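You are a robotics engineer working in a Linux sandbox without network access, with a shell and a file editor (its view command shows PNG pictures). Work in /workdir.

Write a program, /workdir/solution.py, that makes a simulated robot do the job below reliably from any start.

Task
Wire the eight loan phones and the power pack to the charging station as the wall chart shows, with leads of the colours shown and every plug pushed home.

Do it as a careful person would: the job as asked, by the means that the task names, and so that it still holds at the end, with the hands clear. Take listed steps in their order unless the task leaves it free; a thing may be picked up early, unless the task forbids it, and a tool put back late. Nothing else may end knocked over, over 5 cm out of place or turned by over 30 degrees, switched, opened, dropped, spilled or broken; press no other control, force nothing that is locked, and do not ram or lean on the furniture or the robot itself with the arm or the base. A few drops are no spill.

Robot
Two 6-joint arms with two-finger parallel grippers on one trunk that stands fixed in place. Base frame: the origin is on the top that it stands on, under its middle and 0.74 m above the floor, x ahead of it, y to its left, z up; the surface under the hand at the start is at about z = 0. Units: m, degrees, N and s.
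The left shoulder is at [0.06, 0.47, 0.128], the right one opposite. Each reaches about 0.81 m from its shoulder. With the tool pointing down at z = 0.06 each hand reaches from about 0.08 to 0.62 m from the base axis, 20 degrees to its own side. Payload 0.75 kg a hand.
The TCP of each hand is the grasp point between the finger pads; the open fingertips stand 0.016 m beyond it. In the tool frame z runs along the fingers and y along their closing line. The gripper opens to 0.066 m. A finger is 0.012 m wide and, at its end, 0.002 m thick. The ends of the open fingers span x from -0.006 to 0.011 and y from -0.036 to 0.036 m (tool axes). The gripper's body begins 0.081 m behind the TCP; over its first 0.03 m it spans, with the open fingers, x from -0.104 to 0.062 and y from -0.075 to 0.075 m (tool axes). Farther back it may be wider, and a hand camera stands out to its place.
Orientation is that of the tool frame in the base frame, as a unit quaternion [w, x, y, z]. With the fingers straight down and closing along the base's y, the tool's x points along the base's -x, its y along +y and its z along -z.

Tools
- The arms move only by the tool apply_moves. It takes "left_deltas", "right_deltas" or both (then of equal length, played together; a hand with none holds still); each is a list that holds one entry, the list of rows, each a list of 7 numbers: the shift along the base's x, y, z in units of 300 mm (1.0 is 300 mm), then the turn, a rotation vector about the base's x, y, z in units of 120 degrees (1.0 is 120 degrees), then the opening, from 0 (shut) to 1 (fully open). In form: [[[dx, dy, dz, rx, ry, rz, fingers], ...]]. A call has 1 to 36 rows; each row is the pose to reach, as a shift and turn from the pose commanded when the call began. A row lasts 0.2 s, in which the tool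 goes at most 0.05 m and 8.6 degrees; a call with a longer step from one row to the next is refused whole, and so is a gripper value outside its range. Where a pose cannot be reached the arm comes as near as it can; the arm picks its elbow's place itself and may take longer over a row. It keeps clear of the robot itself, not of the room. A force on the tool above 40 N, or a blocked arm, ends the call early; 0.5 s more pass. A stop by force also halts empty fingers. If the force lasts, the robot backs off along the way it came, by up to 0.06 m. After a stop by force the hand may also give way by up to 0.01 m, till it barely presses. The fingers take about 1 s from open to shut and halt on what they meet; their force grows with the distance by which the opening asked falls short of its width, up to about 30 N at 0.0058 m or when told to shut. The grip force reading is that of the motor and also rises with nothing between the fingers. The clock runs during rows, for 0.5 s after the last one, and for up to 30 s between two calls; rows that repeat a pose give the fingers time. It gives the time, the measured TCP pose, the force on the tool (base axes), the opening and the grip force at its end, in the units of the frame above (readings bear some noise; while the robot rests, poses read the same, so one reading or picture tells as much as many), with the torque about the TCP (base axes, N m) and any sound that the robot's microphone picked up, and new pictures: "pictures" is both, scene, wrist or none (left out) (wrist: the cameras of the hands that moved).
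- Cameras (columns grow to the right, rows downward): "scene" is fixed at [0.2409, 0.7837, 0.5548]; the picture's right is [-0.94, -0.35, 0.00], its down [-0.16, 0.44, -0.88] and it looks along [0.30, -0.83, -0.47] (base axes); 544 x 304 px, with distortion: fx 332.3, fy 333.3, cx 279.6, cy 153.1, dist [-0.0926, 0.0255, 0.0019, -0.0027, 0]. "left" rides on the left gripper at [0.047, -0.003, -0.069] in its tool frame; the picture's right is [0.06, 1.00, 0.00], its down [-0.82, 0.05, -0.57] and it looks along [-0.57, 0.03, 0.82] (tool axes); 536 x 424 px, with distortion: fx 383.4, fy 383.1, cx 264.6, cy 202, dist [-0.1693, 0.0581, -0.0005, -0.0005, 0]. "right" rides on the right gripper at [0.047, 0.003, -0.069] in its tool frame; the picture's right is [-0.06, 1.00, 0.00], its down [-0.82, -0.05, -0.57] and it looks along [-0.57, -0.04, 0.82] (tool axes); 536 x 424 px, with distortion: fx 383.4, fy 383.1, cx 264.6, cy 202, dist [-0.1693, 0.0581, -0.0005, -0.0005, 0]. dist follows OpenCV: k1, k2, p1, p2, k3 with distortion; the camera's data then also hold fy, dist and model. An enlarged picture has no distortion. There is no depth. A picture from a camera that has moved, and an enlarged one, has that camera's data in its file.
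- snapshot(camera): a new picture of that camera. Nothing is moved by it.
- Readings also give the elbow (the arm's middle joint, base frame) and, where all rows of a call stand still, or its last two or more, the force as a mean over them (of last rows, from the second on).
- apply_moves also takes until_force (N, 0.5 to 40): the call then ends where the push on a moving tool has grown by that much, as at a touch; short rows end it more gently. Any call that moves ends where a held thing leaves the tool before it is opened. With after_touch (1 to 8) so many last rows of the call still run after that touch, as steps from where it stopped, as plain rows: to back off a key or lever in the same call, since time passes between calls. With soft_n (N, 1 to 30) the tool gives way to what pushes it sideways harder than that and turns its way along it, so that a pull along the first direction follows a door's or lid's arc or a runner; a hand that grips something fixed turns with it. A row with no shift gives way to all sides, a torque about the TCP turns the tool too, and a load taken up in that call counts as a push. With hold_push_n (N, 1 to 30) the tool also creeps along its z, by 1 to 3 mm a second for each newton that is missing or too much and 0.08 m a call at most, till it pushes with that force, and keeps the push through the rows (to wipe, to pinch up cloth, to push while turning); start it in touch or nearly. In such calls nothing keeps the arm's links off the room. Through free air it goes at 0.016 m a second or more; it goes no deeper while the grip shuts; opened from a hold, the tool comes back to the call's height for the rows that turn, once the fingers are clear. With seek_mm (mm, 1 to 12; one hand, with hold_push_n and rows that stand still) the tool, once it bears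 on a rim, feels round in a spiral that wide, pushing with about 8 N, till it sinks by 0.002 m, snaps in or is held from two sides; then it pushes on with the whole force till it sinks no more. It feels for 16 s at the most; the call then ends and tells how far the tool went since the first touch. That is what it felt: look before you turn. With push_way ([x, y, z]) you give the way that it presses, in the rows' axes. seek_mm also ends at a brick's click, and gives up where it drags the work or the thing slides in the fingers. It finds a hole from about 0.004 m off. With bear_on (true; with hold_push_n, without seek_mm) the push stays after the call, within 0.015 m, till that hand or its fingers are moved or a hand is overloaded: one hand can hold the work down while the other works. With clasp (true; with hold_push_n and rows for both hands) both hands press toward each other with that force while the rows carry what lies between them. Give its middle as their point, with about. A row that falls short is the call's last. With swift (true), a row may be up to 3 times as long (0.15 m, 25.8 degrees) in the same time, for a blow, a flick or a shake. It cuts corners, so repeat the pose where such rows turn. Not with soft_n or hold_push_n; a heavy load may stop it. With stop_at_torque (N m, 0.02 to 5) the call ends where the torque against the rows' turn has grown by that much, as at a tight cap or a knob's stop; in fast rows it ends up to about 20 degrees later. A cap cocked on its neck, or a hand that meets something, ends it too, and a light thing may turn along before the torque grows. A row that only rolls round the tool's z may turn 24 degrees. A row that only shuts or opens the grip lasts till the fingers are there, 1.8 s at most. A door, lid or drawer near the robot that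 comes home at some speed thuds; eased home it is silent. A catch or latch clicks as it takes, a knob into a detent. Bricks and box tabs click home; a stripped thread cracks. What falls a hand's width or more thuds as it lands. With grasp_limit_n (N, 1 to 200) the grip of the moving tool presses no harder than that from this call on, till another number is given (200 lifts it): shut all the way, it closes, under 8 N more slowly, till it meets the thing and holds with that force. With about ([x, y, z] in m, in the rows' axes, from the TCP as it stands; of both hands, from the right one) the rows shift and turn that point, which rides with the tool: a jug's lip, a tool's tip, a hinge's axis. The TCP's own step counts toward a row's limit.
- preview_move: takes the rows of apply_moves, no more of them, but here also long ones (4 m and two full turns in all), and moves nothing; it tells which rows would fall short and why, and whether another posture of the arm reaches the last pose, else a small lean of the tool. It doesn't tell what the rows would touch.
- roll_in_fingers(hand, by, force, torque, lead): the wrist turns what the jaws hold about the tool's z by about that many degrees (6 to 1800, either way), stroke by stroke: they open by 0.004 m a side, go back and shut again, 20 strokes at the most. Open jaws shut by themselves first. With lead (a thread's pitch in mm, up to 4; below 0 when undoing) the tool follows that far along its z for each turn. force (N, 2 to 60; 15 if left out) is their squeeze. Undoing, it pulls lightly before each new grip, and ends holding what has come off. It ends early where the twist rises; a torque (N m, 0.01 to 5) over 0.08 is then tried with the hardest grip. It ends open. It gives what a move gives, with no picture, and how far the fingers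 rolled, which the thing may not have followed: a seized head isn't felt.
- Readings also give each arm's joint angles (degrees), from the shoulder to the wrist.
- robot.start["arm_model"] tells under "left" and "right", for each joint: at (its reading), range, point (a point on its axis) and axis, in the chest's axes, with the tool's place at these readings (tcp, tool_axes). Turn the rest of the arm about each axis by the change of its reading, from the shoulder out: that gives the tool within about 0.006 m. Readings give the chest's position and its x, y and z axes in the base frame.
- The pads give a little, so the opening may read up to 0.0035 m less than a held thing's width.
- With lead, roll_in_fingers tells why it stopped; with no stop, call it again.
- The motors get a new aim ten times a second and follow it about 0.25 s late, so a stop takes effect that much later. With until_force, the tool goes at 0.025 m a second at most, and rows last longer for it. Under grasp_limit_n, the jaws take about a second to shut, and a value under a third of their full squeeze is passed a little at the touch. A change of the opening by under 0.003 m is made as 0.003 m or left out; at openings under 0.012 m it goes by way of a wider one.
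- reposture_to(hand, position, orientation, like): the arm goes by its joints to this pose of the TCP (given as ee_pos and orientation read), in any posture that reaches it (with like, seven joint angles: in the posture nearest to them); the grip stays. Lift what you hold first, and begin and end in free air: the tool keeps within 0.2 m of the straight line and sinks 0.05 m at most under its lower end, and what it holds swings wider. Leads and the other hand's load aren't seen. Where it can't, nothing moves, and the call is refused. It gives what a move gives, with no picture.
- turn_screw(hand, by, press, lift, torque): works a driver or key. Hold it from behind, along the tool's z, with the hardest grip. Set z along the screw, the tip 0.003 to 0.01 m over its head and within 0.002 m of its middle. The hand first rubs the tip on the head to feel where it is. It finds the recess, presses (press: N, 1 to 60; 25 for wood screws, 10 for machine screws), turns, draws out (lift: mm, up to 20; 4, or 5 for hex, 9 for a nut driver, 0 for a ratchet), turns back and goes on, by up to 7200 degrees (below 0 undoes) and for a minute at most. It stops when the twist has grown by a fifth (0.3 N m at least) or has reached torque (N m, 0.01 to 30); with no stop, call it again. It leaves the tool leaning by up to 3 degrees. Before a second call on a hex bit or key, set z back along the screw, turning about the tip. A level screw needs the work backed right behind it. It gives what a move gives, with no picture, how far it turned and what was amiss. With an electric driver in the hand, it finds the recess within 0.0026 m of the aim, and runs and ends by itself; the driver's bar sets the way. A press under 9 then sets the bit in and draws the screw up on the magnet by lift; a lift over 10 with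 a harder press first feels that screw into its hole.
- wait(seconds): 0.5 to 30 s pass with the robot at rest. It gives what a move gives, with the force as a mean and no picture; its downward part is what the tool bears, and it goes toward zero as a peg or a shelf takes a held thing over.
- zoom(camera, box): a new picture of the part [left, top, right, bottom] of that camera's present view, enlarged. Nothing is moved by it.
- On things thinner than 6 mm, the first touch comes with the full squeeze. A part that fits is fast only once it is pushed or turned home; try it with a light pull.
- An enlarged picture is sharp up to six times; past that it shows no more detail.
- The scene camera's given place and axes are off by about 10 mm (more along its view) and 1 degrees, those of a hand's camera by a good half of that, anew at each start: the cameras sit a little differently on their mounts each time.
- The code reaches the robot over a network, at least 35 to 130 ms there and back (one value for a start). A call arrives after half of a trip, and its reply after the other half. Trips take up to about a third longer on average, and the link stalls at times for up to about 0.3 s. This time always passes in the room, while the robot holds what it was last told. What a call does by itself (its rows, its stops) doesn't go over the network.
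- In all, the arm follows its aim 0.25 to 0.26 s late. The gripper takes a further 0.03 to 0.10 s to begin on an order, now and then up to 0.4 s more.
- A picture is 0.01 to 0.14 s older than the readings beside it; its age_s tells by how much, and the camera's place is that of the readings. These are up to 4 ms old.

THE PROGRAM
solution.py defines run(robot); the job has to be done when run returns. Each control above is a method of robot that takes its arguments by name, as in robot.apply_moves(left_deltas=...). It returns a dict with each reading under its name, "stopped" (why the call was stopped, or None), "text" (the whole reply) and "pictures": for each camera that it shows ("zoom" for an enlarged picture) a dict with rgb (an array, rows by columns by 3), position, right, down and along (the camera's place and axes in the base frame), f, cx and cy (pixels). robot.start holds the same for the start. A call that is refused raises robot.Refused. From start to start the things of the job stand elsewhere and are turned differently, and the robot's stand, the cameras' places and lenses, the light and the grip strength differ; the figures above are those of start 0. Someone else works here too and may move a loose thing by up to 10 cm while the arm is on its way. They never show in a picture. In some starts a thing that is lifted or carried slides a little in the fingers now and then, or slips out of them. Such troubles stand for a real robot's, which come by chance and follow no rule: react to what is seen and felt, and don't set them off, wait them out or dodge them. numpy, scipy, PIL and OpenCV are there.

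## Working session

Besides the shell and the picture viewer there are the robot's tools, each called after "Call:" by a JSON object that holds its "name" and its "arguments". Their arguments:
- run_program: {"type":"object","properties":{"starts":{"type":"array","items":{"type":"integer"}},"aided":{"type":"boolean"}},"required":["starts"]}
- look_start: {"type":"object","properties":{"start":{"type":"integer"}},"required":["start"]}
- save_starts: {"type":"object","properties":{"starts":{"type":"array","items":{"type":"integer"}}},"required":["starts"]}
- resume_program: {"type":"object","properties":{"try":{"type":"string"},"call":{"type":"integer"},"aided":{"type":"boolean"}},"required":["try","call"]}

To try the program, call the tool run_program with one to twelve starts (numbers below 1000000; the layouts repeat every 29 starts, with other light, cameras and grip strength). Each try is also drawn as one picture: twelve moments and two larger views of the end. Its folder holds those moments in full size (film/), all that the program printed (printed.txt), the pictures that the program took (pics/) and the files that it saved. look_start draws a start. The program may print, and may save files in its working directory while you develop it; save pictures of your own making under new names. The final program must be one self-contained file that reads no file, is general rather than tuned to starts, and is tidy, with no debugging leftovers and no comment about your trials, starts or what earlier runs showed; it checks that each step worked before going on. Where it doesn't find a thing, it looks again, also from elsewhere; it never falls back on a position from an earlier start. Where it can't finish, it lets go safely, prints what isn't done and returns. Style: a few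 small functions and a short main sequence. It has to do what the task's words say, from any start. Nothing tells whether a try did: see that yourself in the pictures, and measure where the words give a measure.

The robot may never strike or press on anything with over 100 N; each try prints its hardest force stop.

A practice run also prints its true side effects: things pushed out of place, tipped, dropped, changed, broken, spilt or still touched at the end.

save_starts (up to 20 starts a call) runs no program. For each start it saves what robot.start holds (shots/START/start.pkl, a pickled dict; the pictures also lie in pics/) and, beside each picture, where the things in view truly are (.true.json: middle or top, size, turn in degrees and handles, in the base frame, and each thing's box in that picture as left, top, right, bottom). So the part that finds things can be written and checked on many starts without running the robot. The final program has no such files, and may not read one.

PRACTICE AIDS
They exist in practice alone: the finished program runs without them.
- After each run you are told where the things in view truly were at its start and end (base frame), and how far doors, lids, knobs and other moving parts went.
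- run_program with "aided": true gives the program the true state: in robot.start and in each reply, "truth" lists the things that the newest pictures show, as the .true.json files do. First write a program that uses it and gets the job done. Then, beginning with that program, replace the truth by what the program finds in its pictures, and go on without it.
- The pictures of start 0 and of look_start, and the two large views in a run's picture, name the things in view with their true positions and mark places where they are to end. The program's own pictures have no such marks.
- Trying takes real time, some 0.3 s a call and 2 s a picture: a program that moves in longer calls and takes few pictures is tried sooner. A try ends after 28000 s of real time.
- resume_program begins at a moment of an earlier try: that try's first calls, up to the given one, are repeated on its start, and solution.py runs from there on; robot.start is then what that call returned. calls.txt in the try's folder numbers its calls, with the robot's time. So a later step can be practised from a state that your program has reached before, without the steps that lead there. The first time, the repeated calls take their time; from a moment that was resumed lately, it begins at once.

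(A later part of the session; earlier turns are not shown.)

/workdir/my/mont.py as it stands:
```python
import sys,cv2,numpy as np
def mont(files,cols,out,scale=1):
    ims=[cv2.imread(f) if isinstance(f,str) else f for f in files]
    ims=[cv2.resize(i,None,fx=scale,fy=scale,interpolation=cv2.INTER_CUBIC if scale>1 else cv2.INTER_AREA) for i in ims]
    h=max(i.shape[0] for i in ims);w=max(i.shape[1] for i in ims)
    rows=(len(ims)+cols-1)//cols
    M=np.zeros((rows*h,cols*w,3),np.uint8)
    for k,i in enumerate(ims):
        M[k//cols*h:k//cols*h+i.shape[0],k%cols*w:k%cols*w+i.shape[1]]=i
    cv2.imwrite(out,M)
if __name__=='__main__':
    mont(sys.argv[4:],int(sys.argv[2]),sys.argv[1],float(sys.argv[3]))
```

```bash
cd /workdir; cat my/dev.py; echo ------; cat my/devsol.py; echo ------; cat my/st.py; echo ------; cat my/t1.py; echo ------; cat my/v.py
```

```text
import sys,glob,pickle,time,os,traceback
import numpy as np
def load(g,files=None):
    for f in files or sorted(glob.glob('/workdir/src/*.py')):
        exec(compile(open(f).read(),f,'exec'),g)
    send=g['Rig'].send
    def logged(self,aims,**k):
        before={a:(a.q,a.aim) for a in aims};ok=send(self,aims,**k)
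        if CUR.get('robot'):
            with open('joints.pkl','ab') as f:
                for a in aims: pickle.dump(dict(arm=a.name,q0=before[a][0],aim0=before[a][1],aims=np.array(aims[a]),q=a.q,strain=a.strain,ok=ok,J=a.jacobian(a.q)[1],sag=a.sag(a.q),who=[x.name for x in traceback.extract_stack()[-4:-1]],n=len(CUR['robot'].log)-1+CUR.get('n0',0),k=k),f)
        return ok
    g['Rig'].send=logged
    np.set_printoptions(precision=2,suppress=True,linewidth=200)
class Rec:
    """records all calls"""
    def __init__(s,robot): s.r=robot;s.start=robot.start;s.Refused=robot.Refused;s.log=[('start',{},robot.start)];s.t0=time.time();CUR['robot']=s
    def __getattr__(s,n):
        def f(**k):
            t=time.time();r=getattr(s.r,n)(**k);r["real"]=time.time()-t;s.log.append((n,k,{a:b for a,b in r.items() if a!='pictures'}))
            odd=[l for l in r['text'].split('\n') if not l.startswith(('left_','right_','chest','time_s','left joints','right joints','stops so far')) and 'times; it has' not in l and l.strip() and l.strip()!='taken']
            if odd: note('   reply',None,text=' | '.join(odd)[:300])
            return r
        return f
    def save(s):
        pickle.dump(s.log,open('log.pkl','wb'));print('real',round(time.time()-s.t0),'cpu',round(time.process_time()))
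class Replay:
    class Refused(Exception): pass
    def __init__(s,f): s.log=pickle.load(open(f,'rb'));s.start=s.log[0][2];s.i=0
    def __getattr__(s,n):
        def f(**k):
            s.i+=1;assert s.log[s.i][0]==n,(s.i,n,s.log[s.i][0]);return s.log[s.i][2]
        return f
def keep(views,name='views.pkl',**more):
    pickle.dump(dict(views=[dict(v.__dict__,arm=v.arm.name,rgb=v.rgb.astype('uint8'),grey=None) for v in views],**more),open(name,'wb'))
def freeze(rig,name='state.pkl',**more):
    arms=[]
    for a in rig.arms:
        d=dict(a.__dict__)
        d['sight']={k:v for k,v in d['sight'].__dict__.items() if k in('focal','centre','lens')}
        arms.append(d)
    n=len(rig.robot.log)-1+getattr(rig,'n0',0)
    pickle.dump(dict(arms=arms,n=n,**more),open(name,'wb'))
def thaw(g,robot,d,name='state.pkl'):
    st=pickle.load(open(f'/workdir/runs/{d}/{name}','rb'))
    rig=g['Rig'].__new__(g['Rig']);rig.robot=robot;rig.heard='';rig.n0=CUR['n0']=st['n'];arms=[]
    for x in st['arms']:
        a=g['Arm'].__new__(g['Arm']);a.__dict__.update(x);arms.append(a)
        v=g['View'].__new__(g['View']);v.__dict__.update(a.sight);v.grey=np.zeros((424,536));a.sight=v
    rig.arms=rig.left,rig.right=tuple(arms)
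    return rig,st
NOTES=[];U=np.repeat([.001,np.pi/180],3);CUR={}
def note(what,view=None,**k):
    r=CUR.get('robot');n=len(r.log)-1+CUR.get('n0',0) if r else 0
    t=next((x[2]['time_s'] for x in r.log[::-1] if 'time_s' in x[2]),0) if r else 0
    if what=='checkpoint':
        job=k.pop('_job');T=job.table;k['call']=n
        freeze(job.rig,f'state{n}.pkl',chart=[(i+1,int(b.name[-1]),a.colour) for i,(a,b) in enumerate(job.leads[:8])],sockets=[(x.filled,x.pose) for x in job.sockets],
               plugs=[dict(p.__dict__,kind=p.kind.name) for p in T.plugs],known=T.known.astype(bool),shares={c:(x*255).astype('B') for c,x in T.shares.items()})
    v=None if view is None else dict(view.__dict__,arm=view.arm.name,rgb=view.rgb.astype('uint8'),grey=None)
    if r:
        with open('notes.pkl','ab') as f: pickle.dump(dict(k,what=what,view=v,n=n,t=t),f)
        with open('out.txt','a') as f: print('%d %.0fs'%(n,t),what,*[f'{a}={np.round(b,2) if isinstance(b,(float,np.floating)) else b}' for a,b in k.items() if not a.startswith('_') and np.size(b)<13] ,file=f) if True else 0

def scene(robot,box=(230,60,470,250),what='scene'):
    r=robot.zoom(camera='scene',box=list(box))
    class V: pass
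    v=V();v.rgb=r['pictures']['zoom']['rgb'];v.arm=V();v.arm.name='scene';note(what,v)

def resume(g,robot,d,n):
    rig,st=thaw(g,robot,d,f'state{n}.pkl');job=g['Job'](rig,st['chart']);T=job.table
    for x,(f,p) in zip(job.sockets,st['sockets']): x.filled,x.pose=f,p
    T.plugs=[g['Plug'](**dict(p,kind=g[p['kind'].upper()])) for p in st['plugs']];T.known=st['known'].astype('f');T.shares={c:x/np.float32(255) for c,x in st['shares'].items()}
    return job
------
import sys;sys.path.insert(0,'/workdir/my')
from dev import *;load(globals())
main=run
def run(robot):
    robot=Rec(robot)
    try: main(robot)
    except Exception: traceback.print_exc(file=sys.stdout,limit=-3)
    robot.save()
------
import sys;sys.path.insert(0,'/workdir/my')
from dev import *;load(globals())
from mont import mont
def state(s,run='006'):
    d=f'/workdir/runs/{run}_start{s}/'
    st=pickle.load(open(d+'state.pkl','rb'))
    vs=[]
    for v in st['views']:
        o=View.__new__(View);o.__dict__.update(v);vs.append(o)
    st['views']=vs
    return st
def show(ims,cols=3,scale=1,out='/workdir/my/m.png'):
    L=[]
    for i in ims:
        i=np.asarray(i)
        if i.dtype==bool: i=i*255
        i=np.clip(i,0,255).astype('uint8')
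        L.append(np.ascontiguousarray(i[...,::-1]) if i.ndim==3 else np.dstack([i]*3))
    mont(L,cols,out,scale)
def kept(d,name='views.pkl'):
    st=pickle.load(open(f'/workdir/runs/{d}/{name}','rb'));vs=[]
    for v in st['views']:
        o=View.__new__(View);o.__dict__.update(v);o.rgb=o.rgb.astype('f');o.grey=o.rgb.mean(2);vs.append(o)
    st['views']=vs
    return st
def wire(img,view,T,lo,hi,col=(0,255,0),k=1):
    P=np.array(list(itertools.product(*zip(lo,hi))))*MM
    px=(view.project(carry(T,P))+0.5)*k-0.5
    for i in range(8):
        for b in (1,2,4):
            if not i&b: cv2.line(img,tuple((px[i]*16).astype(int)),tuple((px[i|b]*16).astype(int)),col,1,cv2.LINE_AA,4)
    return img
def u8(v): return np.ascontiguousarray(v.rgb.astype('uint8'))
def draw(im,v,pose,kind,col=(0,255,0)):
    P,N=outline(v,pose,kind)
    for p in v.project(carry(pose,P)): cv2.circle(im,tuple((p*16).astype(int)),16,col,-1,cv2.LINE_AA,4)
    l,w,h=kind.pin/MM
    return wire(im,v,pose,(0,-w/2,-h/2),(l,w/2,h/2),col)
def old(s):
    """overhead+chart views of run 006 in the station frame"""
    st=state(s);W=shift(0,0,.0042)@inv(st['station'])
    for v in st['views']: v.pose=W@v.pose;v.rgb=v.rgb.astype('f')
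    return st['views']
def notes(d):
    out=[];f=open(f'/workdir/runs/{d}/notes.pkl','rb')
    while True:
        try: n=pickle.load(f)
        except Exception: return out
        if n['view']: o=View.__new__(View);o.__dict__.update(n['view']);n['view']=o
        out.append(n)
def fl(v):
    v.rgb=v.rgb.astype('f');v.grey=v.rgb.mean(2);return v
KN={k.name:k for k in (WIDE,NARROW,BARREL)}
def pic(n):
    v=n['view'];im=u8(v)
    if 'pose' in n and 'kind' in n: draw(im,v,n['pose'],KN[n['kind']])
    for c,k,T,cr in n.get('_plugs',()):
        draw(im,v,T,KN[k],(0,255,0) if k!='narrow' else (0,200,255))
    if n['what'] in('side','raw','over','table','pack'): im=np.ascontiguousarray(im[::-1,::-1])
    cv2.putText(im,'%d %s %s'%(n['n'],n['what'],'%.2f'%n['share'] if 'share' in n else ''),(5,25),0,.8,(0,255,255),2)
    return im
------
from st import *
import time
ims=[]
for s in (1,3,4,5,6,7,8,16,20,22,26,0):
    vs=old(s);c=find_chart(vs[:2])
    T=Table();t=time.time()
    for v in vs[2:]: T.update(v,[])
    print(s,' '.join('%d%s%.2f'%(a,b[0],c) for a,b,c in trace_chart(vs[:2],c)),round(time.time()-t,1),len(T.plugs),' '.join('%s%s%d'%(p.colour[0],p.kind.name[0],p.crowding) for p in sorted(T.plugs,key=lambda p:-p.pose[1,3])))
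------
from st import *
a=sys.argv;N=[n for n in notes(a[1]) if n['view'] and (a[2]=='all' or n['what'] in a[2].split(',')) and (len(a)<6 or int(a[5])<=n['n']<=int(a[6]))]
show([pic(n) for n in N],int(a[3]),float(a[4]))
```

```bash
cd /workdir; sed -i '1i import dataclasses' src/a_base.py; cd my; time python t1.py; cat /workdir/solution.py
```

```text
import sys;sys.path.insert(0,'/workdir/my')
from dev import *;load(globals())
main=run
def run(robot):
    robot=Rec(robot)
    try: main(robot)
    except Exception: traceback.print_exc(file=sys.stdout,limit=-3)
    robot.save()Traceback (most recent call last):
  File "/workdir/my/t1.py", line 7, in <module>
    for v in vs[2:]: T.update(v,[])
                     ~~~~~~~~^^^^^^
  File "/workdir/src/e_table.py", line 84, in update
    note("table", view, _plugs=[(p.colour, p.kind.name, p.pose, p.crowding) for p in found])
    ~~~~^^^^^^^^^^^^^^^^^^^^^^^^^^^^^^^^^^^^^^^^^^^^^^^^^^^^^^^^^^^^^^^^^^^^^^^^^^^^^^^^^^^^
  File "/workdir/my/dev.py", line 60, in note
    v=None if view is None else dict(view.__dict__,arm=view.arm.name,rgb=view.rgb.astype('uint8'),grey=None)
                                                       ^^^^^^^^^^^^^
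AttributeError: 'str' object has no attribute 'name'

real	0m1.151s
user	0m1.247s
sys	0m0.218s
```

```bash
cd /workdir/my; sed -i "s/v=None if view is None else dict(view.__dict__,arm=view.arm.name/v=None if view is None or not r else dict(view.__dict__,arm=view.arm.name/" dev.py; time python t1.py
```

```text
1 2w1.00 3w1.00 1r0.98 5r1.00 4r1.00 7r1.00 8w1.00 6w0.97 1.9 18 ww4 rw11 wn29 rn4 ww5 wn5 rw7 rn0 rw1 rn0 ww0 wn0 ww7 rw6 wn80 rn0 bb1 bb0
3 2w1.00 3w1.00 1r0.99 5r1.00 4r1.00 7r1.00 8w1.00 6w0.98 1.5 18 wn0 rw2 rn6 ww6 wn2 rw5 rn1 rw12 rn4 ww1 ww0 wn0 wn7 rw10 rn0 bb0 bb18 bb0
4 2w1.00 3w1.00 1r0.96 5r1.00 4r1.00 7r1.00 8w1.00 6w0.98 1.7 18 ww5 wn1 rw9 rn10 ww12 wn9 rw0 rn10 rw2 rn0 ww0 wn0 ww0 wn5 rw11 rw55 bb1 bb1
5 2w1.00 3w1.00 1r0.96 5r1.00 4r1.00 7r1.00 8w1.00 6w0.95 1.5 18 ww2 wn4 rw1 rn1 ww2 wn2 rw1 rn3 rw10 rn6 ww1 wn1 ww7 wn0 rw14 rn1 bb1 bb4
6 2w1.00 3w1.00 1r0.98 5r1.00 4r1.00 7r1.00 8w1.00 6w0.98 1.7 18 ww1 wn0 rw15 rn4 ww8 rw2 rn0 wn10 rw44 rn10 ww12 wn9 ww12 wn1 rw14 rn15 bb1 bb9
7 2w1.00 3w1.00 1r0.96 5r1.00 4r1.00 7r1.00 8w1.00 6w0.97 1.8 17 ww11 wn5 rw17 rn9 ww6 rw183 rn142 rw2 rn1 ww0 wn0 ww8 wn0 rw7 rw2 bb1 bb0
8 2w1.00 3w1.00 1r0.98 5r1.00 4r1.00 7r1.00 8w1.00 6w0.97 1.8 18 ww12 wn7 rw19 rw9 ww0 wn1 rw6 rn2 rw14 rn9 ww90 ww2 ww89 wn2 rw0 rn5 bb0 bb13
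16 2w1.00 3w1.00 1r0.98 5r1.00 4r1.00 7r1.00 8w1.00 6w0.97 1.7 18 ww2 wn3 rw11 rn74 ww1 wn0 rw2 rn0 rw8 rn1 ww0 wn0 ww8 wn87 rw37 rw3 bb29 bb7
20 2w1.00 3w1.00 1r0.97 5r1.00 4r1.00 7r1.00 8w1.00 6w0.97 1.7 18 ww4 wn1 rw67 ww0 rn75 wn0 rw12 rn13 rw3 rn3 ww0 wn0 ww0 wn0 rw18 rw22 bb0 bb0
22 2w1.00 3w1.00 1r0.96 5r1.00 4r1.00 7r1.00 8w1.00 6w0.97 1.8 18 ww2 wn0 rw2 rn0 ww4 rw0 wn25 rn4 rw8 rn2 ww0 wn0 ww4 wn1 rw7 rn0 bb2 bb1
26 2w1.00 3w1.00 1r0.98 5r1.00 4r1.00 7r1.00 8w1.00 6w0.97 1.7 18 ww4 wn1 rw37 rn15 ww4 wn6 rw7 rn21 rw21 rn11 ww0 ww36 wn0 wn3 rw7 rn0 bb1 bb0
0 2w1.00 3w1.00 1r0.96 5r1.00 4r1.00 7r1.00 8w1.00 6w0.97 1.6 17 rw14 wn38 rw2 ww5 wn3 rw13 rn11 rw16 rn7 ww0 wn1 ww10 wn0 rw3 rw0 bb3 bb1
real	0m22.631s
user	0m29.213s
sys	0m1.779s
```

Call:
{"name": "run_program", "arguments": {"starts": [21,4]}}

```text
start 21: the program ran to its end; ended at 650 s after 449 calls; force stops 3, the hardest at 40 N; side effects: none; picture: runs/024_start21/film.png
truly, at the start (base frame, m): white lead middle [0.25, 0.247, 0.002]; wide plug middle [0.338, 0.282, 0.004], turned -81.0 degrees; narrow plug middle [0.344, 0.242, 0.004], turned -81.0 degrees; red lead middle [0.275, 0.145, 0.002]; wide plug middle [0.368, 0.168, 0.004], turned -88.0 degrees; narrow plug middle [0.369, 0.128, 0.004], turned -88.0 degrees; white lead middle [0.283, 0.075, 0.002]; wide plug middle [0.376, 0.096, 0.004], turned -90.0 degrees; narrow plug middle [0.376, 0.056, 0.004], turned -90.0 degrees; red lead middle [0.236, 0.004, 0.002]; wide plug middle [0.329, 0.025, 0.004], turned -90.0 degrees; narrow plug middle [0.328, -0.015, 0.004], turned -90.0 degrees; red lead middle [0.256, -0.077, 0.002]; wide plug middle [0.348, -0.052, 0.004], turned -87.0 degrees; narrow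 plug middle [0.35, -0.092, 0.004], turned -87.0 degrees; white lead middle [0.262, -0.149, 0.002]
truly, at the end (base frame, m): white lead middle [0.33, 0.192, 0.008]; wide plug middle [0.418, 0.214, 0.028], turned -86.0 degrees; narrow plug middle [0.387, 0.254, 0.004], turned -30.0 degrees; red lead middle [0.152, 0.138, 0.003]; wide plug middle [0.241, 0.185, 0.005], turned -74.0 degrees; narrow plug middle [0.246, 0.118, 0.004], turned -87.0 degrees; white lead middle [0.386, 0.16, 0.022]; red lead middle [0.327, 0.089, 0.012]; narrow plug middle [0.355, 0.18, 0.006], turned -37.0 degrees; red lead middle [0.382, -0.042, 0.024]; narrow plug middle [0.485, -0.054, 0.067], turned -87.0 degrees; white lead middle [0.35, -0.285, 0.008]; wide plug middle [0.447, -0.261, 0.028], turned -87.0 degrees; narrow plug middle [0.284, -0.21, 0.004], turned 44.0 degrees; white lead middle [0.397, -0.249, 0.022]; wide plug middle [0.443, -0.193, 0.028], turned -87.0 degrees
port 2 to the phone in bay 3: out of both arms' reach
port 2 to the phone in bay 3: out of both arms' reach
port 2 to the phone in bay 3: out of both arms' reach
port 2 to the phone in bay 3: out of both arms' reach
port 3 to the phone in bay 1: the phone in bay 1 does not show
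port 3 to the phone in bay 1: the lead's other end was not found
port 3 to the phone in bay 1: the lead's other end was not found
port 3 to the phone in bay 1: the lead's other end was not found
port 6 to the phone in bay 7: out of both arms' reach
port 6 to the phone in bay 7: out of both arms' reach
port 6 to the phone in bay 7: out of both arms' reach
port 6 to the phone in bay 7: out of both arms' reach
port 8 to the phone in bay 6: the white narrow plug is not where it should be
port 8 to the phone in bay 6: the lead's other end was not found
port 8 to the phone in bay 6: the lead's other end was not found
port 8 to the phone in bay 6: the lead's other end was not found
DC IN to the power pack: the white wide plug is not where it should be
DC IN to the power pack: the white wide plug is not where it should be
DC IN to the power pack: the white wide plug is not where it should be
DC IN to the power pack: the white wide plug is not where it should be
not done: ['port 2', 'the phone in bay 3', 'the phone in bay 1', 'port 6', 'the phone in bay 7', 'the phone in bay 6', 'DC IN', 'the power pack']
real 1041 cpu 46

start 4: the program ran to its end; ended at 300 s after 220 calls; force stops 1, the hardest at 40 N; side effects: cs red lead a is still touched; picture: runs/024_start4/film.png
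truly, at the start (base frame, m): white lead middle [0.297, 0.228, 0.002]; wide plug middle [0.384, 0.265, 0.004], turned -79.0 degrees; narrow plug middle [0.391, 0.225, 0.004], turned -79.0 degrees; red lead middle [0.276, 0.169, 0.002]; wide plug middle [0.369, 0.191, 0.004], turned -90.0 degrees; narrow plug middle [0.369, 0.151, 0.004], turned -90.0 degrees; white lead middle [0.262, 0.059, 0.002]; wide plug middle [0.348, 0.1, 0.004], turned -77.0 degrees; narrow plug middle [0.357, 0.06, 0.004], turned -77.0 degrees; red lead middle [0.252, -0.012, 0.002]; wide plug middle [0.342, 0.019, 0.004], turned -83.0 degrees; narrow plug middle [0.346, -0.021, 0.004], turned -83.0 degrees; red lead middle [0.309, -0.059, 0.002]; wide plug middle [0.403, -0.043, 0.004], turned -93.0 degrees; narrow plug middle [0.401, -0.083, 0.004], turned -93.0 degrees; white lead middle [0.291, -0.171, 0.002]
truly, at the end (base frame, m): white lead middle [0.355, 0.203, 0.008]; wide plug middle [0.448, 0.213, 0.028], turned -91.0 degrees; narrow plug middle [0.438, 0.224, 0.004], turned -63.0 degrees; red lead middle [0.259, 0.048, 0.003]; wide plug middle [0.284, 0.166, 0.005], turned -31.0 degrees; narrow plug middle [0.375, 0.01, 0.004], turned -93.0 degrees; white lead middle [0.398, 0.164, 0.023]; wide plug middle [0.446, 0.147, 0.005], turned -158.0 degrees; narrow plug middle [0.497, 0.144, 0.067], turned -91.0 degrees; red lead middle [0.346, 0.096, 0.012]; wide plug middle [0.445, 0.077, 0.028], turned -91.0 degrees; narrow plug middle [0.383, 0.183, 0.006], turned -44.0 degrees; red lead middle [0.194, -0.1, 0.019]; wide plug middle [0.284, -0.083, 0.032], turned -87.0 degrees; narrow plug middle [0.268, -0.06, 0.01], turned -51.0 degrees; white lead middle [0.291, -0.171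, 0.002]
th arms' reach
port 2 to the phone in bay 3: out of both arms' reach
port 2 to the phone in bay 3: out of both arms' reach
port 3 to the phone in bay 1: the phone in bay 1 does not show
port 3 to the phone in bay 1: the plug had to be laid down again
port 3 to the phone in bay 1: refused: row 7 steps farther than a row can; nothing moved
port 3 to the phone in bay 1: refused: row 7 steps farther than a row can; nothing moved
port 4 to the phone in bay 5: refused: row 16 steps farther than a row can; nothing moved
port 4 to the phone in bay 5: refused: row 16 steps farther than a row can; nothing moved
port 4 to the phone in bay 5: refused: row 28 steps farther than a row can; nothing moved
Traceback (most recent call last):
  File "/workdir/my/dev.py", line 20, in f
    t=time.time();r=getattr(s.r,n)(**k);r["real"]=time.time()-t;s.log.append((n,k,{a:b for a,b in r.items() if a!='pictures'}))
                    ~~~~~~~~~~~~~~^^^^^
Refused: row 28 steps farther than a row can; nothing moved

During handling of the above exception, another exception occurred:

Traceback (most recent call last):
  File "/workdir/my/dev.py", line 8, in logged
    before={a:(a.q,a.aim) for a in aims};ok=send(self,aims,**k)
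                                            ~~~~^^^^^^^^^^^^^^^
  File "/workdir/src/b_arm.py", line 159, in send
    reply = self.call("apply_moves", **{f"{arm.name}_deltas": arm.rows(rows) for arm, rows in part.items()})
  File "/workdir/src/b_arm.py", line 150, in call
    raise Trouble(f"refused: {refusal}")
<run_path>.Trouble: refused: row 28 steps farther than a row can; nothing moved

During handling of the above exception, another exception occurred:

Traceback (most recent call last):
  File "/workdir/src/g_job.py", line 116, in let_go
    self.rig.move({arm: [back, shift(0, -0.04, 0.024 - back[2, 3]) @ back]})
    ~~~~~~~~~~~~~^^^^^^^^^^^^^^^^^^^^^^^^^^^^^^^^^^^^^^^^^^^^^^^^^^^^^^^^^^^
  File "/workdir/src/b_arm.py", line 170, in move
    if not self.send({arm: arm.ahead(arm.course(poses, pace)) for arm, poses in paths.items()}):
                                     ~~~~~~~~~~^^^^^^^^^^^^^
  File "/workdir/src/b_arm.py", line 120, in course
    raise Trouble(f"out of the {self.name} arm's reach")
<run_path>.Trouble: out of the left arm's reach
real 425 cpu 24
```

```bash
cd /workdir; grep -v "^[0-9]* [0-9]*s table" runs/024_start21/out.txt | cut -c1-170 | head -150
```

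```text
33 26s chart text=[(2, 'white', 1.0), (3, 'white', 1.0), (1, 'red', 0.96), (5, 'red', 1.0), (4, 'red', 1.0), (7, 'red', 1.0), (8, 'white', 1.0), (6, 'white', 0.98)]
42 35s checkpoint call=42
47 43s fit colour=red kind=wide share=0.92
47 43s lies at=[-52.57 228.05   3.51   0.15   0.19  -1.89] pitch=22.0 arm=left
48 46s down miss=[-1.2   1.    1.68 -0.18 -0.03 -0.27]
49 47s grasp width=14.9 inhand=[ 1.02  0.   -1.98  0.    0.21  0.  ]
49 47s PARK colour=red kind=wide at=[-180.    255.      4.4     0.      0.     28.65]
62 70s fit colour=white kind=wide share=0.92
62 70s lies at=[-75.76 345.39   4.52  -0.03   1.06   5.55] pitch=22.0 arm=left
63 72s down miss=[-1.4   0.78  2.35 -0.5  -0.11  0.02]
64 73s grasp width=14.9 inhand=[ 1.3   0.   -1.95  0.    1.11  0.  ]
69 83s fit colour=white kind=wide share=0.72
69 83s sight slip=[ 0.8   0.32 -1.1   0.28 -1.5  -0.1 ] port=[0.   0.27 0.41] score=0.949999988079071
70 85s peck aside=[0. 0.] at=[0.77 1.36 1.64] force=[-22.   9.   4.]
72 86s fit colour=white kind=wide share=0.75
72 86s sight slip=[ 0.11  0.03 -0.07 -0.13 -0.1   0.03] port=[0.   0.19 0.56] score=0.9599999785423279
73 89s peck aside=[-0.54 -0.65] at=[0.87 1.14 1.25] force=[-18.7   8.1   4.1]
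74 90s push F=12 at=[4.94 0.9  0.51] force=[-19.2   7.   -0.7]
75 91s push F=16 at=[8.45 0.62 0.85] force=[-28.2  10.5  -1.4]
76 92s    reply text=heard: snap | stopped in row 2 (left hand): the force on the tool passed its limit at 40 N (the readings are from after the stop); the commanded pose
76 92s push F=20 at=[10.25 -0.13  1.02] force=[-0.3 -1.   2. ]
76 92s SEATED name=port 1
82 99s landed off=[ 19.44 -87.2    3.62   0.     0.    -6.  ] crowding=1.9299999475479126
84 102s fit colour=white kind=narrow share=0.91
84 102s lies at=[-51.8  115.51   3.57  -0.06   1.43  -3.41] pitch=22.0 arm=left
85 105s down miss=[ 1.27 -0.52  2.28 -0.18 -0.78 -0.2 ]
86 106s grasp width=11.4 inhand=[-2.16  0.   -1.61  0.    2.34  0.  ]
89 110s fit colour=white kind=narrow share=0.84
89 110s sight slip=[-0.1   0.32 -0.44  0.07 -0.26  0.47] port=[0.   0.04 0.49] score=0.8799999952316284
90 113s peck aside=[-0.54 -0.65] at=[ 0.29 -3.72  1.39] force=[-21.5   6.9   4.5]
92 114s fit colour=white kind=narrow share=0.82
92 114s sight slip=[ 0.04  0.07 -0.04 -0.06 -0.03  0.24] port=[ 0.   -0.42  0.82] score=0.9599999785423279
93 117s peck aside=[ 0.26 -1.21] at=[ 0.16 -2.05  0.35] force=[-30.3  15.5   0.8]
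95 118s fit colour=white kind=narrow share=0.84
95 118s sight slip=[-0.04 -0.05  0.03  0.09  0.04 -0.13] port=[ 0.   -0.59  0.9 ] score=0.949999988079071
96 120s peck aside=[ 1.06 -2.35] at=[ 0.14 -0.88 -1.28] force=[-29.6  17.3  -0.8]
98 121s fit colour=white kind=narrow share=0.77
98 121s sight slip=[ 0.19  0.1  -0.11  0.05 -0.27  0.17] port=[ 0.   -0.42  0.83] score=0.949999988079071
99 124s peck aside=[ 1.41 -0.24] at=[ 0.53 -0.93  1.68] force=[-22.4   7.5   4.3]
101 125s fit colour=white kind=narrow share=0.84
101 125s sight slip=[-0.16 -0.07  0.09 -0.06  0.18 -0.11] port=[ 0.   -0.4   0.68] score=0.9599999785423279
102 127s peck aside=[ 2.78 -1.51] at=[2.74 0.92 0.51] force=[-19.5  10.    0.7]
103 128s    reply text=heard: snap
103 128s push F=12 at=[6.98 1.04 0.31] force=[-29.9  14.2  -3.1]
103 128s SEATED name=the phone in bay 2
106 132s checkpoint call=106
111 140s TROUBLE text=out of both arms' reach
119 151s TROUBLE text=out of both arms' reach
127 163s TROUBLE text=out of both arms' reach
135 175s TROUBLE text=out of both arms' reach
137 178s checkpoint call=137
142 186s fit colour=red kind=wide share=0.92
142 186s lies at=[-100.65   87.22    3.78   -0.07    0.68   -3.43] pitch=22.0 arm=left
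143 189s down miss=[ 1.36 -1.35  2.18 -0.25 -0.75 -0.38]
144 190s grasp width=14.9 inhand=[-1.85  0.   -2.15  0.    1.4   0.  ]
149 200s fit colour=red kind=wide share=0.86
149 200s sight slip=[-0.6   0.39 -0.36 -0.01  0.01  0.47] port=[0.   0.19 0.13] score=0.949999988079071
150 203s peck aside=[ 1.78 -1.51] at=[ 3.68  0.65 -0.18] force=[-20.4  15.9  -1.4]
151 204s    reply text=heard: snap
151 204s push F=12 at=[ 9.38  0.87 -0.25] force=[-25.5  14.6  -2. ]
151 204s SEATED name=port 3
157 210s landed off=[-22.3  -40.55   3.62   0.     0.   -48.  ] crowding=31.0
159 214s fit colour=red kind=narrow share=0.9
159 214s lies at=[-92.97  24.08   2.98   0.4    0.54 -51.07] pitch=22.0 arm=left
160 216s down miss=[ 0.88 -0.76  1.19 -0.73  0.02 -0.29]
161 217s grasp width=11.4 inhand=[-1.5   0.   -1.43  0.    1.25  0.  ]
164 222s fit colour=red kind=narrow share=0.84
164 222s sight slip=[-0.6   0.33 -0.02  0.34  0.24  0.26] port=[0.   0.16 0.49] score=0.5600000023841858
165 225s peck aside=[ 1.78 -1.51] at=[0.75 0.38 1.21] force=[-26.1   9.9   2. ]
167 226s fit colour=red kind=narrow share=0.84
167 226s sight slip=[-0.    0.04 -0.06 -0.09  0.2   0.14] port=[ 0.   -0.13  0.99] score=0.5899999737739563
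168 229s peck aside=[ 1.63 -2.  ] at=[ 0.8  -0.01  1.1 ] force=[-25.7   9.9   3. ]
169 230s    reply text=stopped in row 2 (left hand): the force on the tool passed its limit at 40 N (the readings are from after the stop); the commanded pose is now the 
169 230s push F=12 at=[ 0.34 -0.46  0.88] force=[-4.   2.5 -2.6]
171 231s fit colour=red kind=narrow share=0.84
171 231s sight slip=[-0.08  0.09 -0.04  0.06  0.19  0.37] port=[0.   0.1  0.91] score=0.550000011920929
172 234s peck aside=[ 1.64 -3.  ] at=[ 0.74  2.29 -5.51] force=[-22.7   6.8   1.4]
174 235s fit colour=red kind=narrow share=0.84
174 235s sight slip=[ 0.01 -0.01 -0.    0.07 -0.04 -0.03] port=[ 0.   -0.01  0.93] score=0.5199999809265137
174 235s TROUBLE text=the phone in bay 1 does not show
181 245s TROUBLE text=the lead's other end was not found
185 248s TROUBLE text=the lead's other end was not found
189 251s TROUBLE text=the lead's other end was not found
191 253s checkpoint call=191
195 257s fit colour=red kind=wide share=0.92
195 257s lies at=[-85.13   9.04   3.67   0.02   0.41  -0.93] pitch=22.0 arm=left
196 259s down miss=[-1.09  0.15 -0.32  0.34 -0.16 -0.55]
197 260s grasp width=14.9 inhand=[ 0.8   0.   -0.45  0.    0.93  0.  ]
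202 271s fit colour=red kind=wide share=0.8
202 271s sight slip=[-0.48  0.25 -0.51 -0.08 -0.4  -0.22] port=[ 0.   -0.05  0.12] score=0.9399999976158142
203 273s peck aside=[ 0.84 -1.2 ] at=[ 0.33  1.53 -5.85] force=[-13.4   2.3   4.9]
205 274s fit colour=red kind=wide share=0.82
205 274s sight slip=[ 0.14  0.07 -0.08 -0.06 -0.21  0.07] port=[0.   0.18 0.03] score=0.949999988079071
206 277s peck aside=[ 0.23 -0.4 ] at=[ 0.45  1.   -5.42] force=[-21.5  17.9   2.3]
208 278s fit colour=red kind=wide share=0.82
208 278s sight slip=[ 0.08  0.03 -0.05 -0.11 -0.11  0.03] port=[ 0.   -0.1   0.48] score=0.9599999785423279
209 281s peck aside=[-0.17 -0.6 ] at=[ 0.68  0.72 -5.02] force=[-20.1  15.    3.1]
211 282s fit colour=red kind=wide share=0.82
211 282s sight slip=[-0.02  0.02 -0.    0.05 -0.02  0.07] port=[ 0.   -0.22  0.34] score=0.9599999785423279
212 284s peck aside=[-0.46  2.2 ] at=[ 3.1   0.47 -1.23] force=[-16.6  10.5   2.2]
213 285s push F=12 at=[ 5.72  0.98 -1.42] force=[-28.8  23.3   0.7]
214 286s    reply text=heard: snap
214 286s push F=16 at=[10.1   1.22 -1.22] force=[-24.1   6.6   3.3]
214 286s SEATED name=port 4
220 296s landed off=[-10.3  -40.55   3.62   0.     0.   -48.  ] crowding=26.469999313354492
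222 300s fit colour=red kind=narrow share=0.9
222 300s lies at=[-80.61 -43.74   3.2    0.38   0.89 -50.26] pitch=22.0 arm=right
223 302s down miss=[ 0.27 -0.42  1.59 -0.53  0.25  0.3 ]
224 303s grasp width=11.4 inhand=[-0.43  0.   -1.79  0.    1.11  0.  ]
227 308s fit colour=red kind=narrow share=0.84
227 308s sight slip=[ 0.36 -0.03  0.47  0.2   0.33 -0.03] port=[ 0.    0.4  -0.03] score=0.8199999928474426
228 311s    reply text=stopped in row 8 (right hand): the force on the tool passed its limit at 40 N (the readings are from after the stop); the commanded pose is now the
228 311s peck aside=[0. 0.] at=[-1.84  0.57 -6.78] force=[-2.2 -2.8 -1.4]
230 312s fit colour=red kind=narrow share=0.82
230 312s sight slip=[ 0.1   0.   -0.06 -0.11 -0.19 -0.05] port=[0.   0.4  0.06] score=0.8799999952316284
231 314s peck aside=[-0.23  0.8 ] at=[ 3.24 -0.7  -0.32] force=[-25.  -20.4  -1.5]
232 315s    reply text=heard: snap
232 315s push F=12 at=[ 7.48 -0.79 -0.12] force=[-31.1 -21.   -3.2]
232 315s SEATED name=the phone in bay 5
235 319s checkpoint call=235
239 325s fit colour=white kind=wide share=0.92
239 325s lies at=[-84.98 -61.58   4.31   0.03   1.05  -0.44] pitch=22.0 arm=right
240 328s down miss=[ 0.49 -1.23  1.74 -0.25 -0.67  0.03]
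241 329s grasp width=14.9 inhand=[-0.3   0.   -1.96  0.    1.76  0.  ]
241 329s PARK colour=white kind=wide at=[-180.    -45.      4.4     0.      0.     28.65]
254 352s fit colour=red kind=wide share=0.92
254 352s lies at=[ -99.95 -207.09    3.7    -0.02    0.47   -1.47] pitch=22.0 arm=right
255 355s down miss=[ 0.58 -1.23  1.73 -0.38 -0.38 -0.04]
256 356s grasp width=14.9 inhand=[-0.83  0.   -2.51  0.    1.07  0.  ]
261 367s fit colour=red kind=wide share=0.86
261 367s sight slip=[-0.38 -0.06  1.03 -0.08  0.35 -0.13] port=[0.   0.4  0.05] score=0.9200000166893005
262 369s peck aside=[-0.23  0.8 ] at=[ 2.83 -0.7  -0.08] force=[-15.7 -11.9   0.6]
263 370s push F=12 at=[ 5.15 -0.91  0.09] force=[-24.8 -17.7   0.8]
264 371s    reply text=heard: snap
264 371s push F=16 at=[ 9.33 -1.25  0.28] force=[-26.9  -9.8   1.8]
264 371s SEATED name=port 5
270 378s landed off=[-76.25 -53.96   3.62   0.     0.   -60.  ] crowding=27.920000076293945
272 383s fit colour=red kind=narrow share=0.9
272 383s lies at=[-146.82 -125.24    4.97    2.32    7.35  -61.89] pitch=27.0 arm=right
273 385s down miss=[-0.52 -0.8   0.61 -0.85 -0.22  0.17]
274 386s grasp width=11.4 inhand=[-1.76  0.   -0.83  0.    8.05  0.  ]
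277 392s fit colour=red kind=narrow share=0.81
277 392s sight slip=[ 0.88 -0.17  0.43 -1.46 -0.36 -0.44] port=[ 0.    0.21 -0.29] score=0.8500000238418579
278 394s peck aside=[-0.23  0.8 ] at=[ 3.19 -0.96 -0.31] force=[-14.3  -8.    3.1]
279 395s    reply text=heard: snap
279 395s push F=12 at=[ 8.11 -0.7  -0.27] force=[-27.7 -24.1  -2.9]
279 395s SEATED name=the phone in bay 4
282 399s checkpoint call=282
286 405s fit colour=white kind=wide share=0.92
286 405s lies at=[ -51.54 -138.3     4.27    0.03    0.98   -3.02] pitch=22.0 arm=right
```

View /workdir/runs/024_start21/film.png

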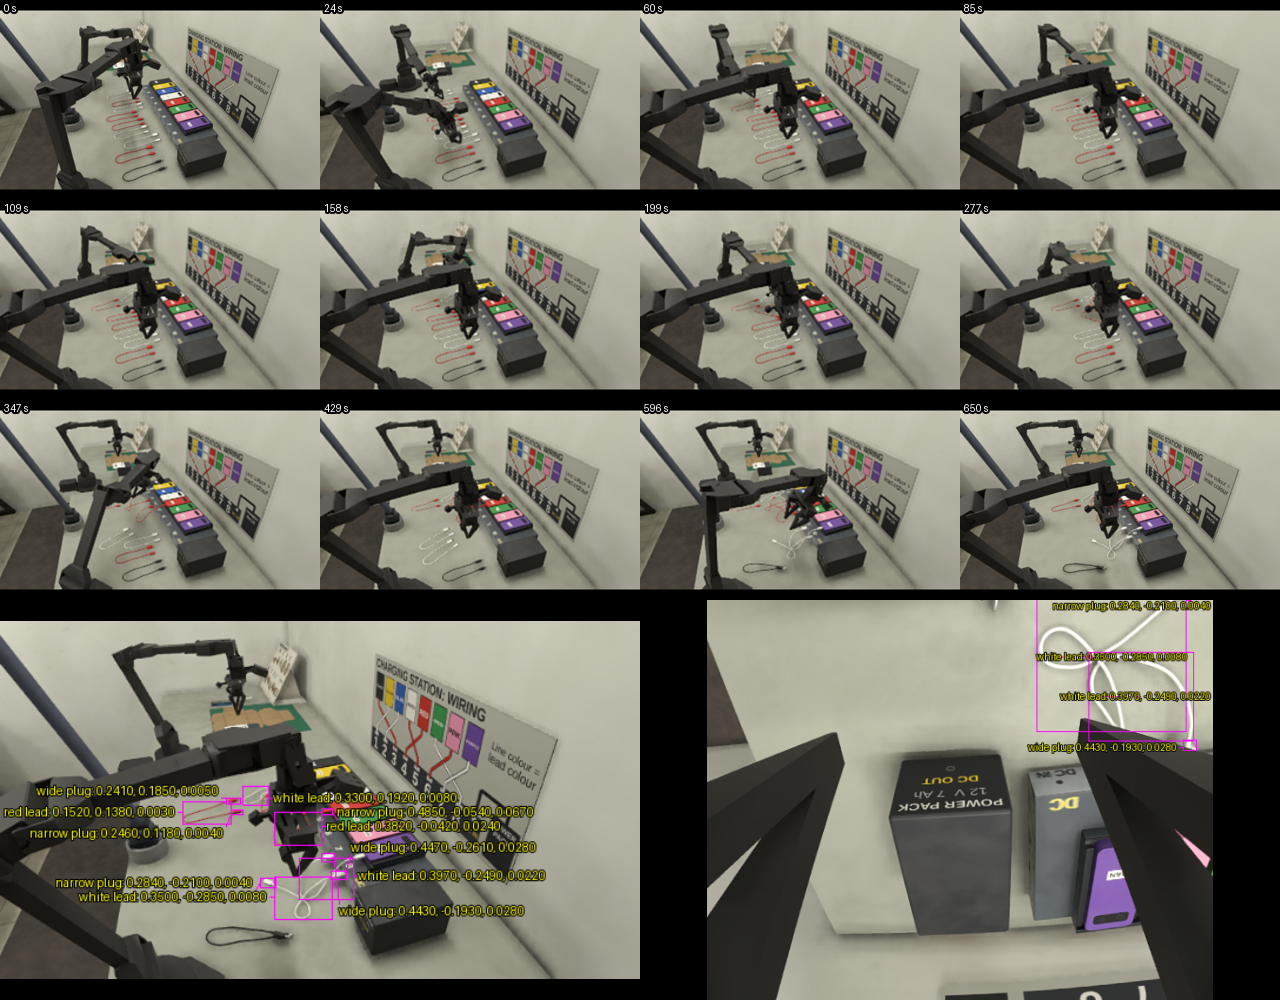

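```bash
cd /workdir/my; python v.py 024_start21 table 3 0.9 43 235; grep -c . ../runs/024_start21/out.txt
```

```text
273
```

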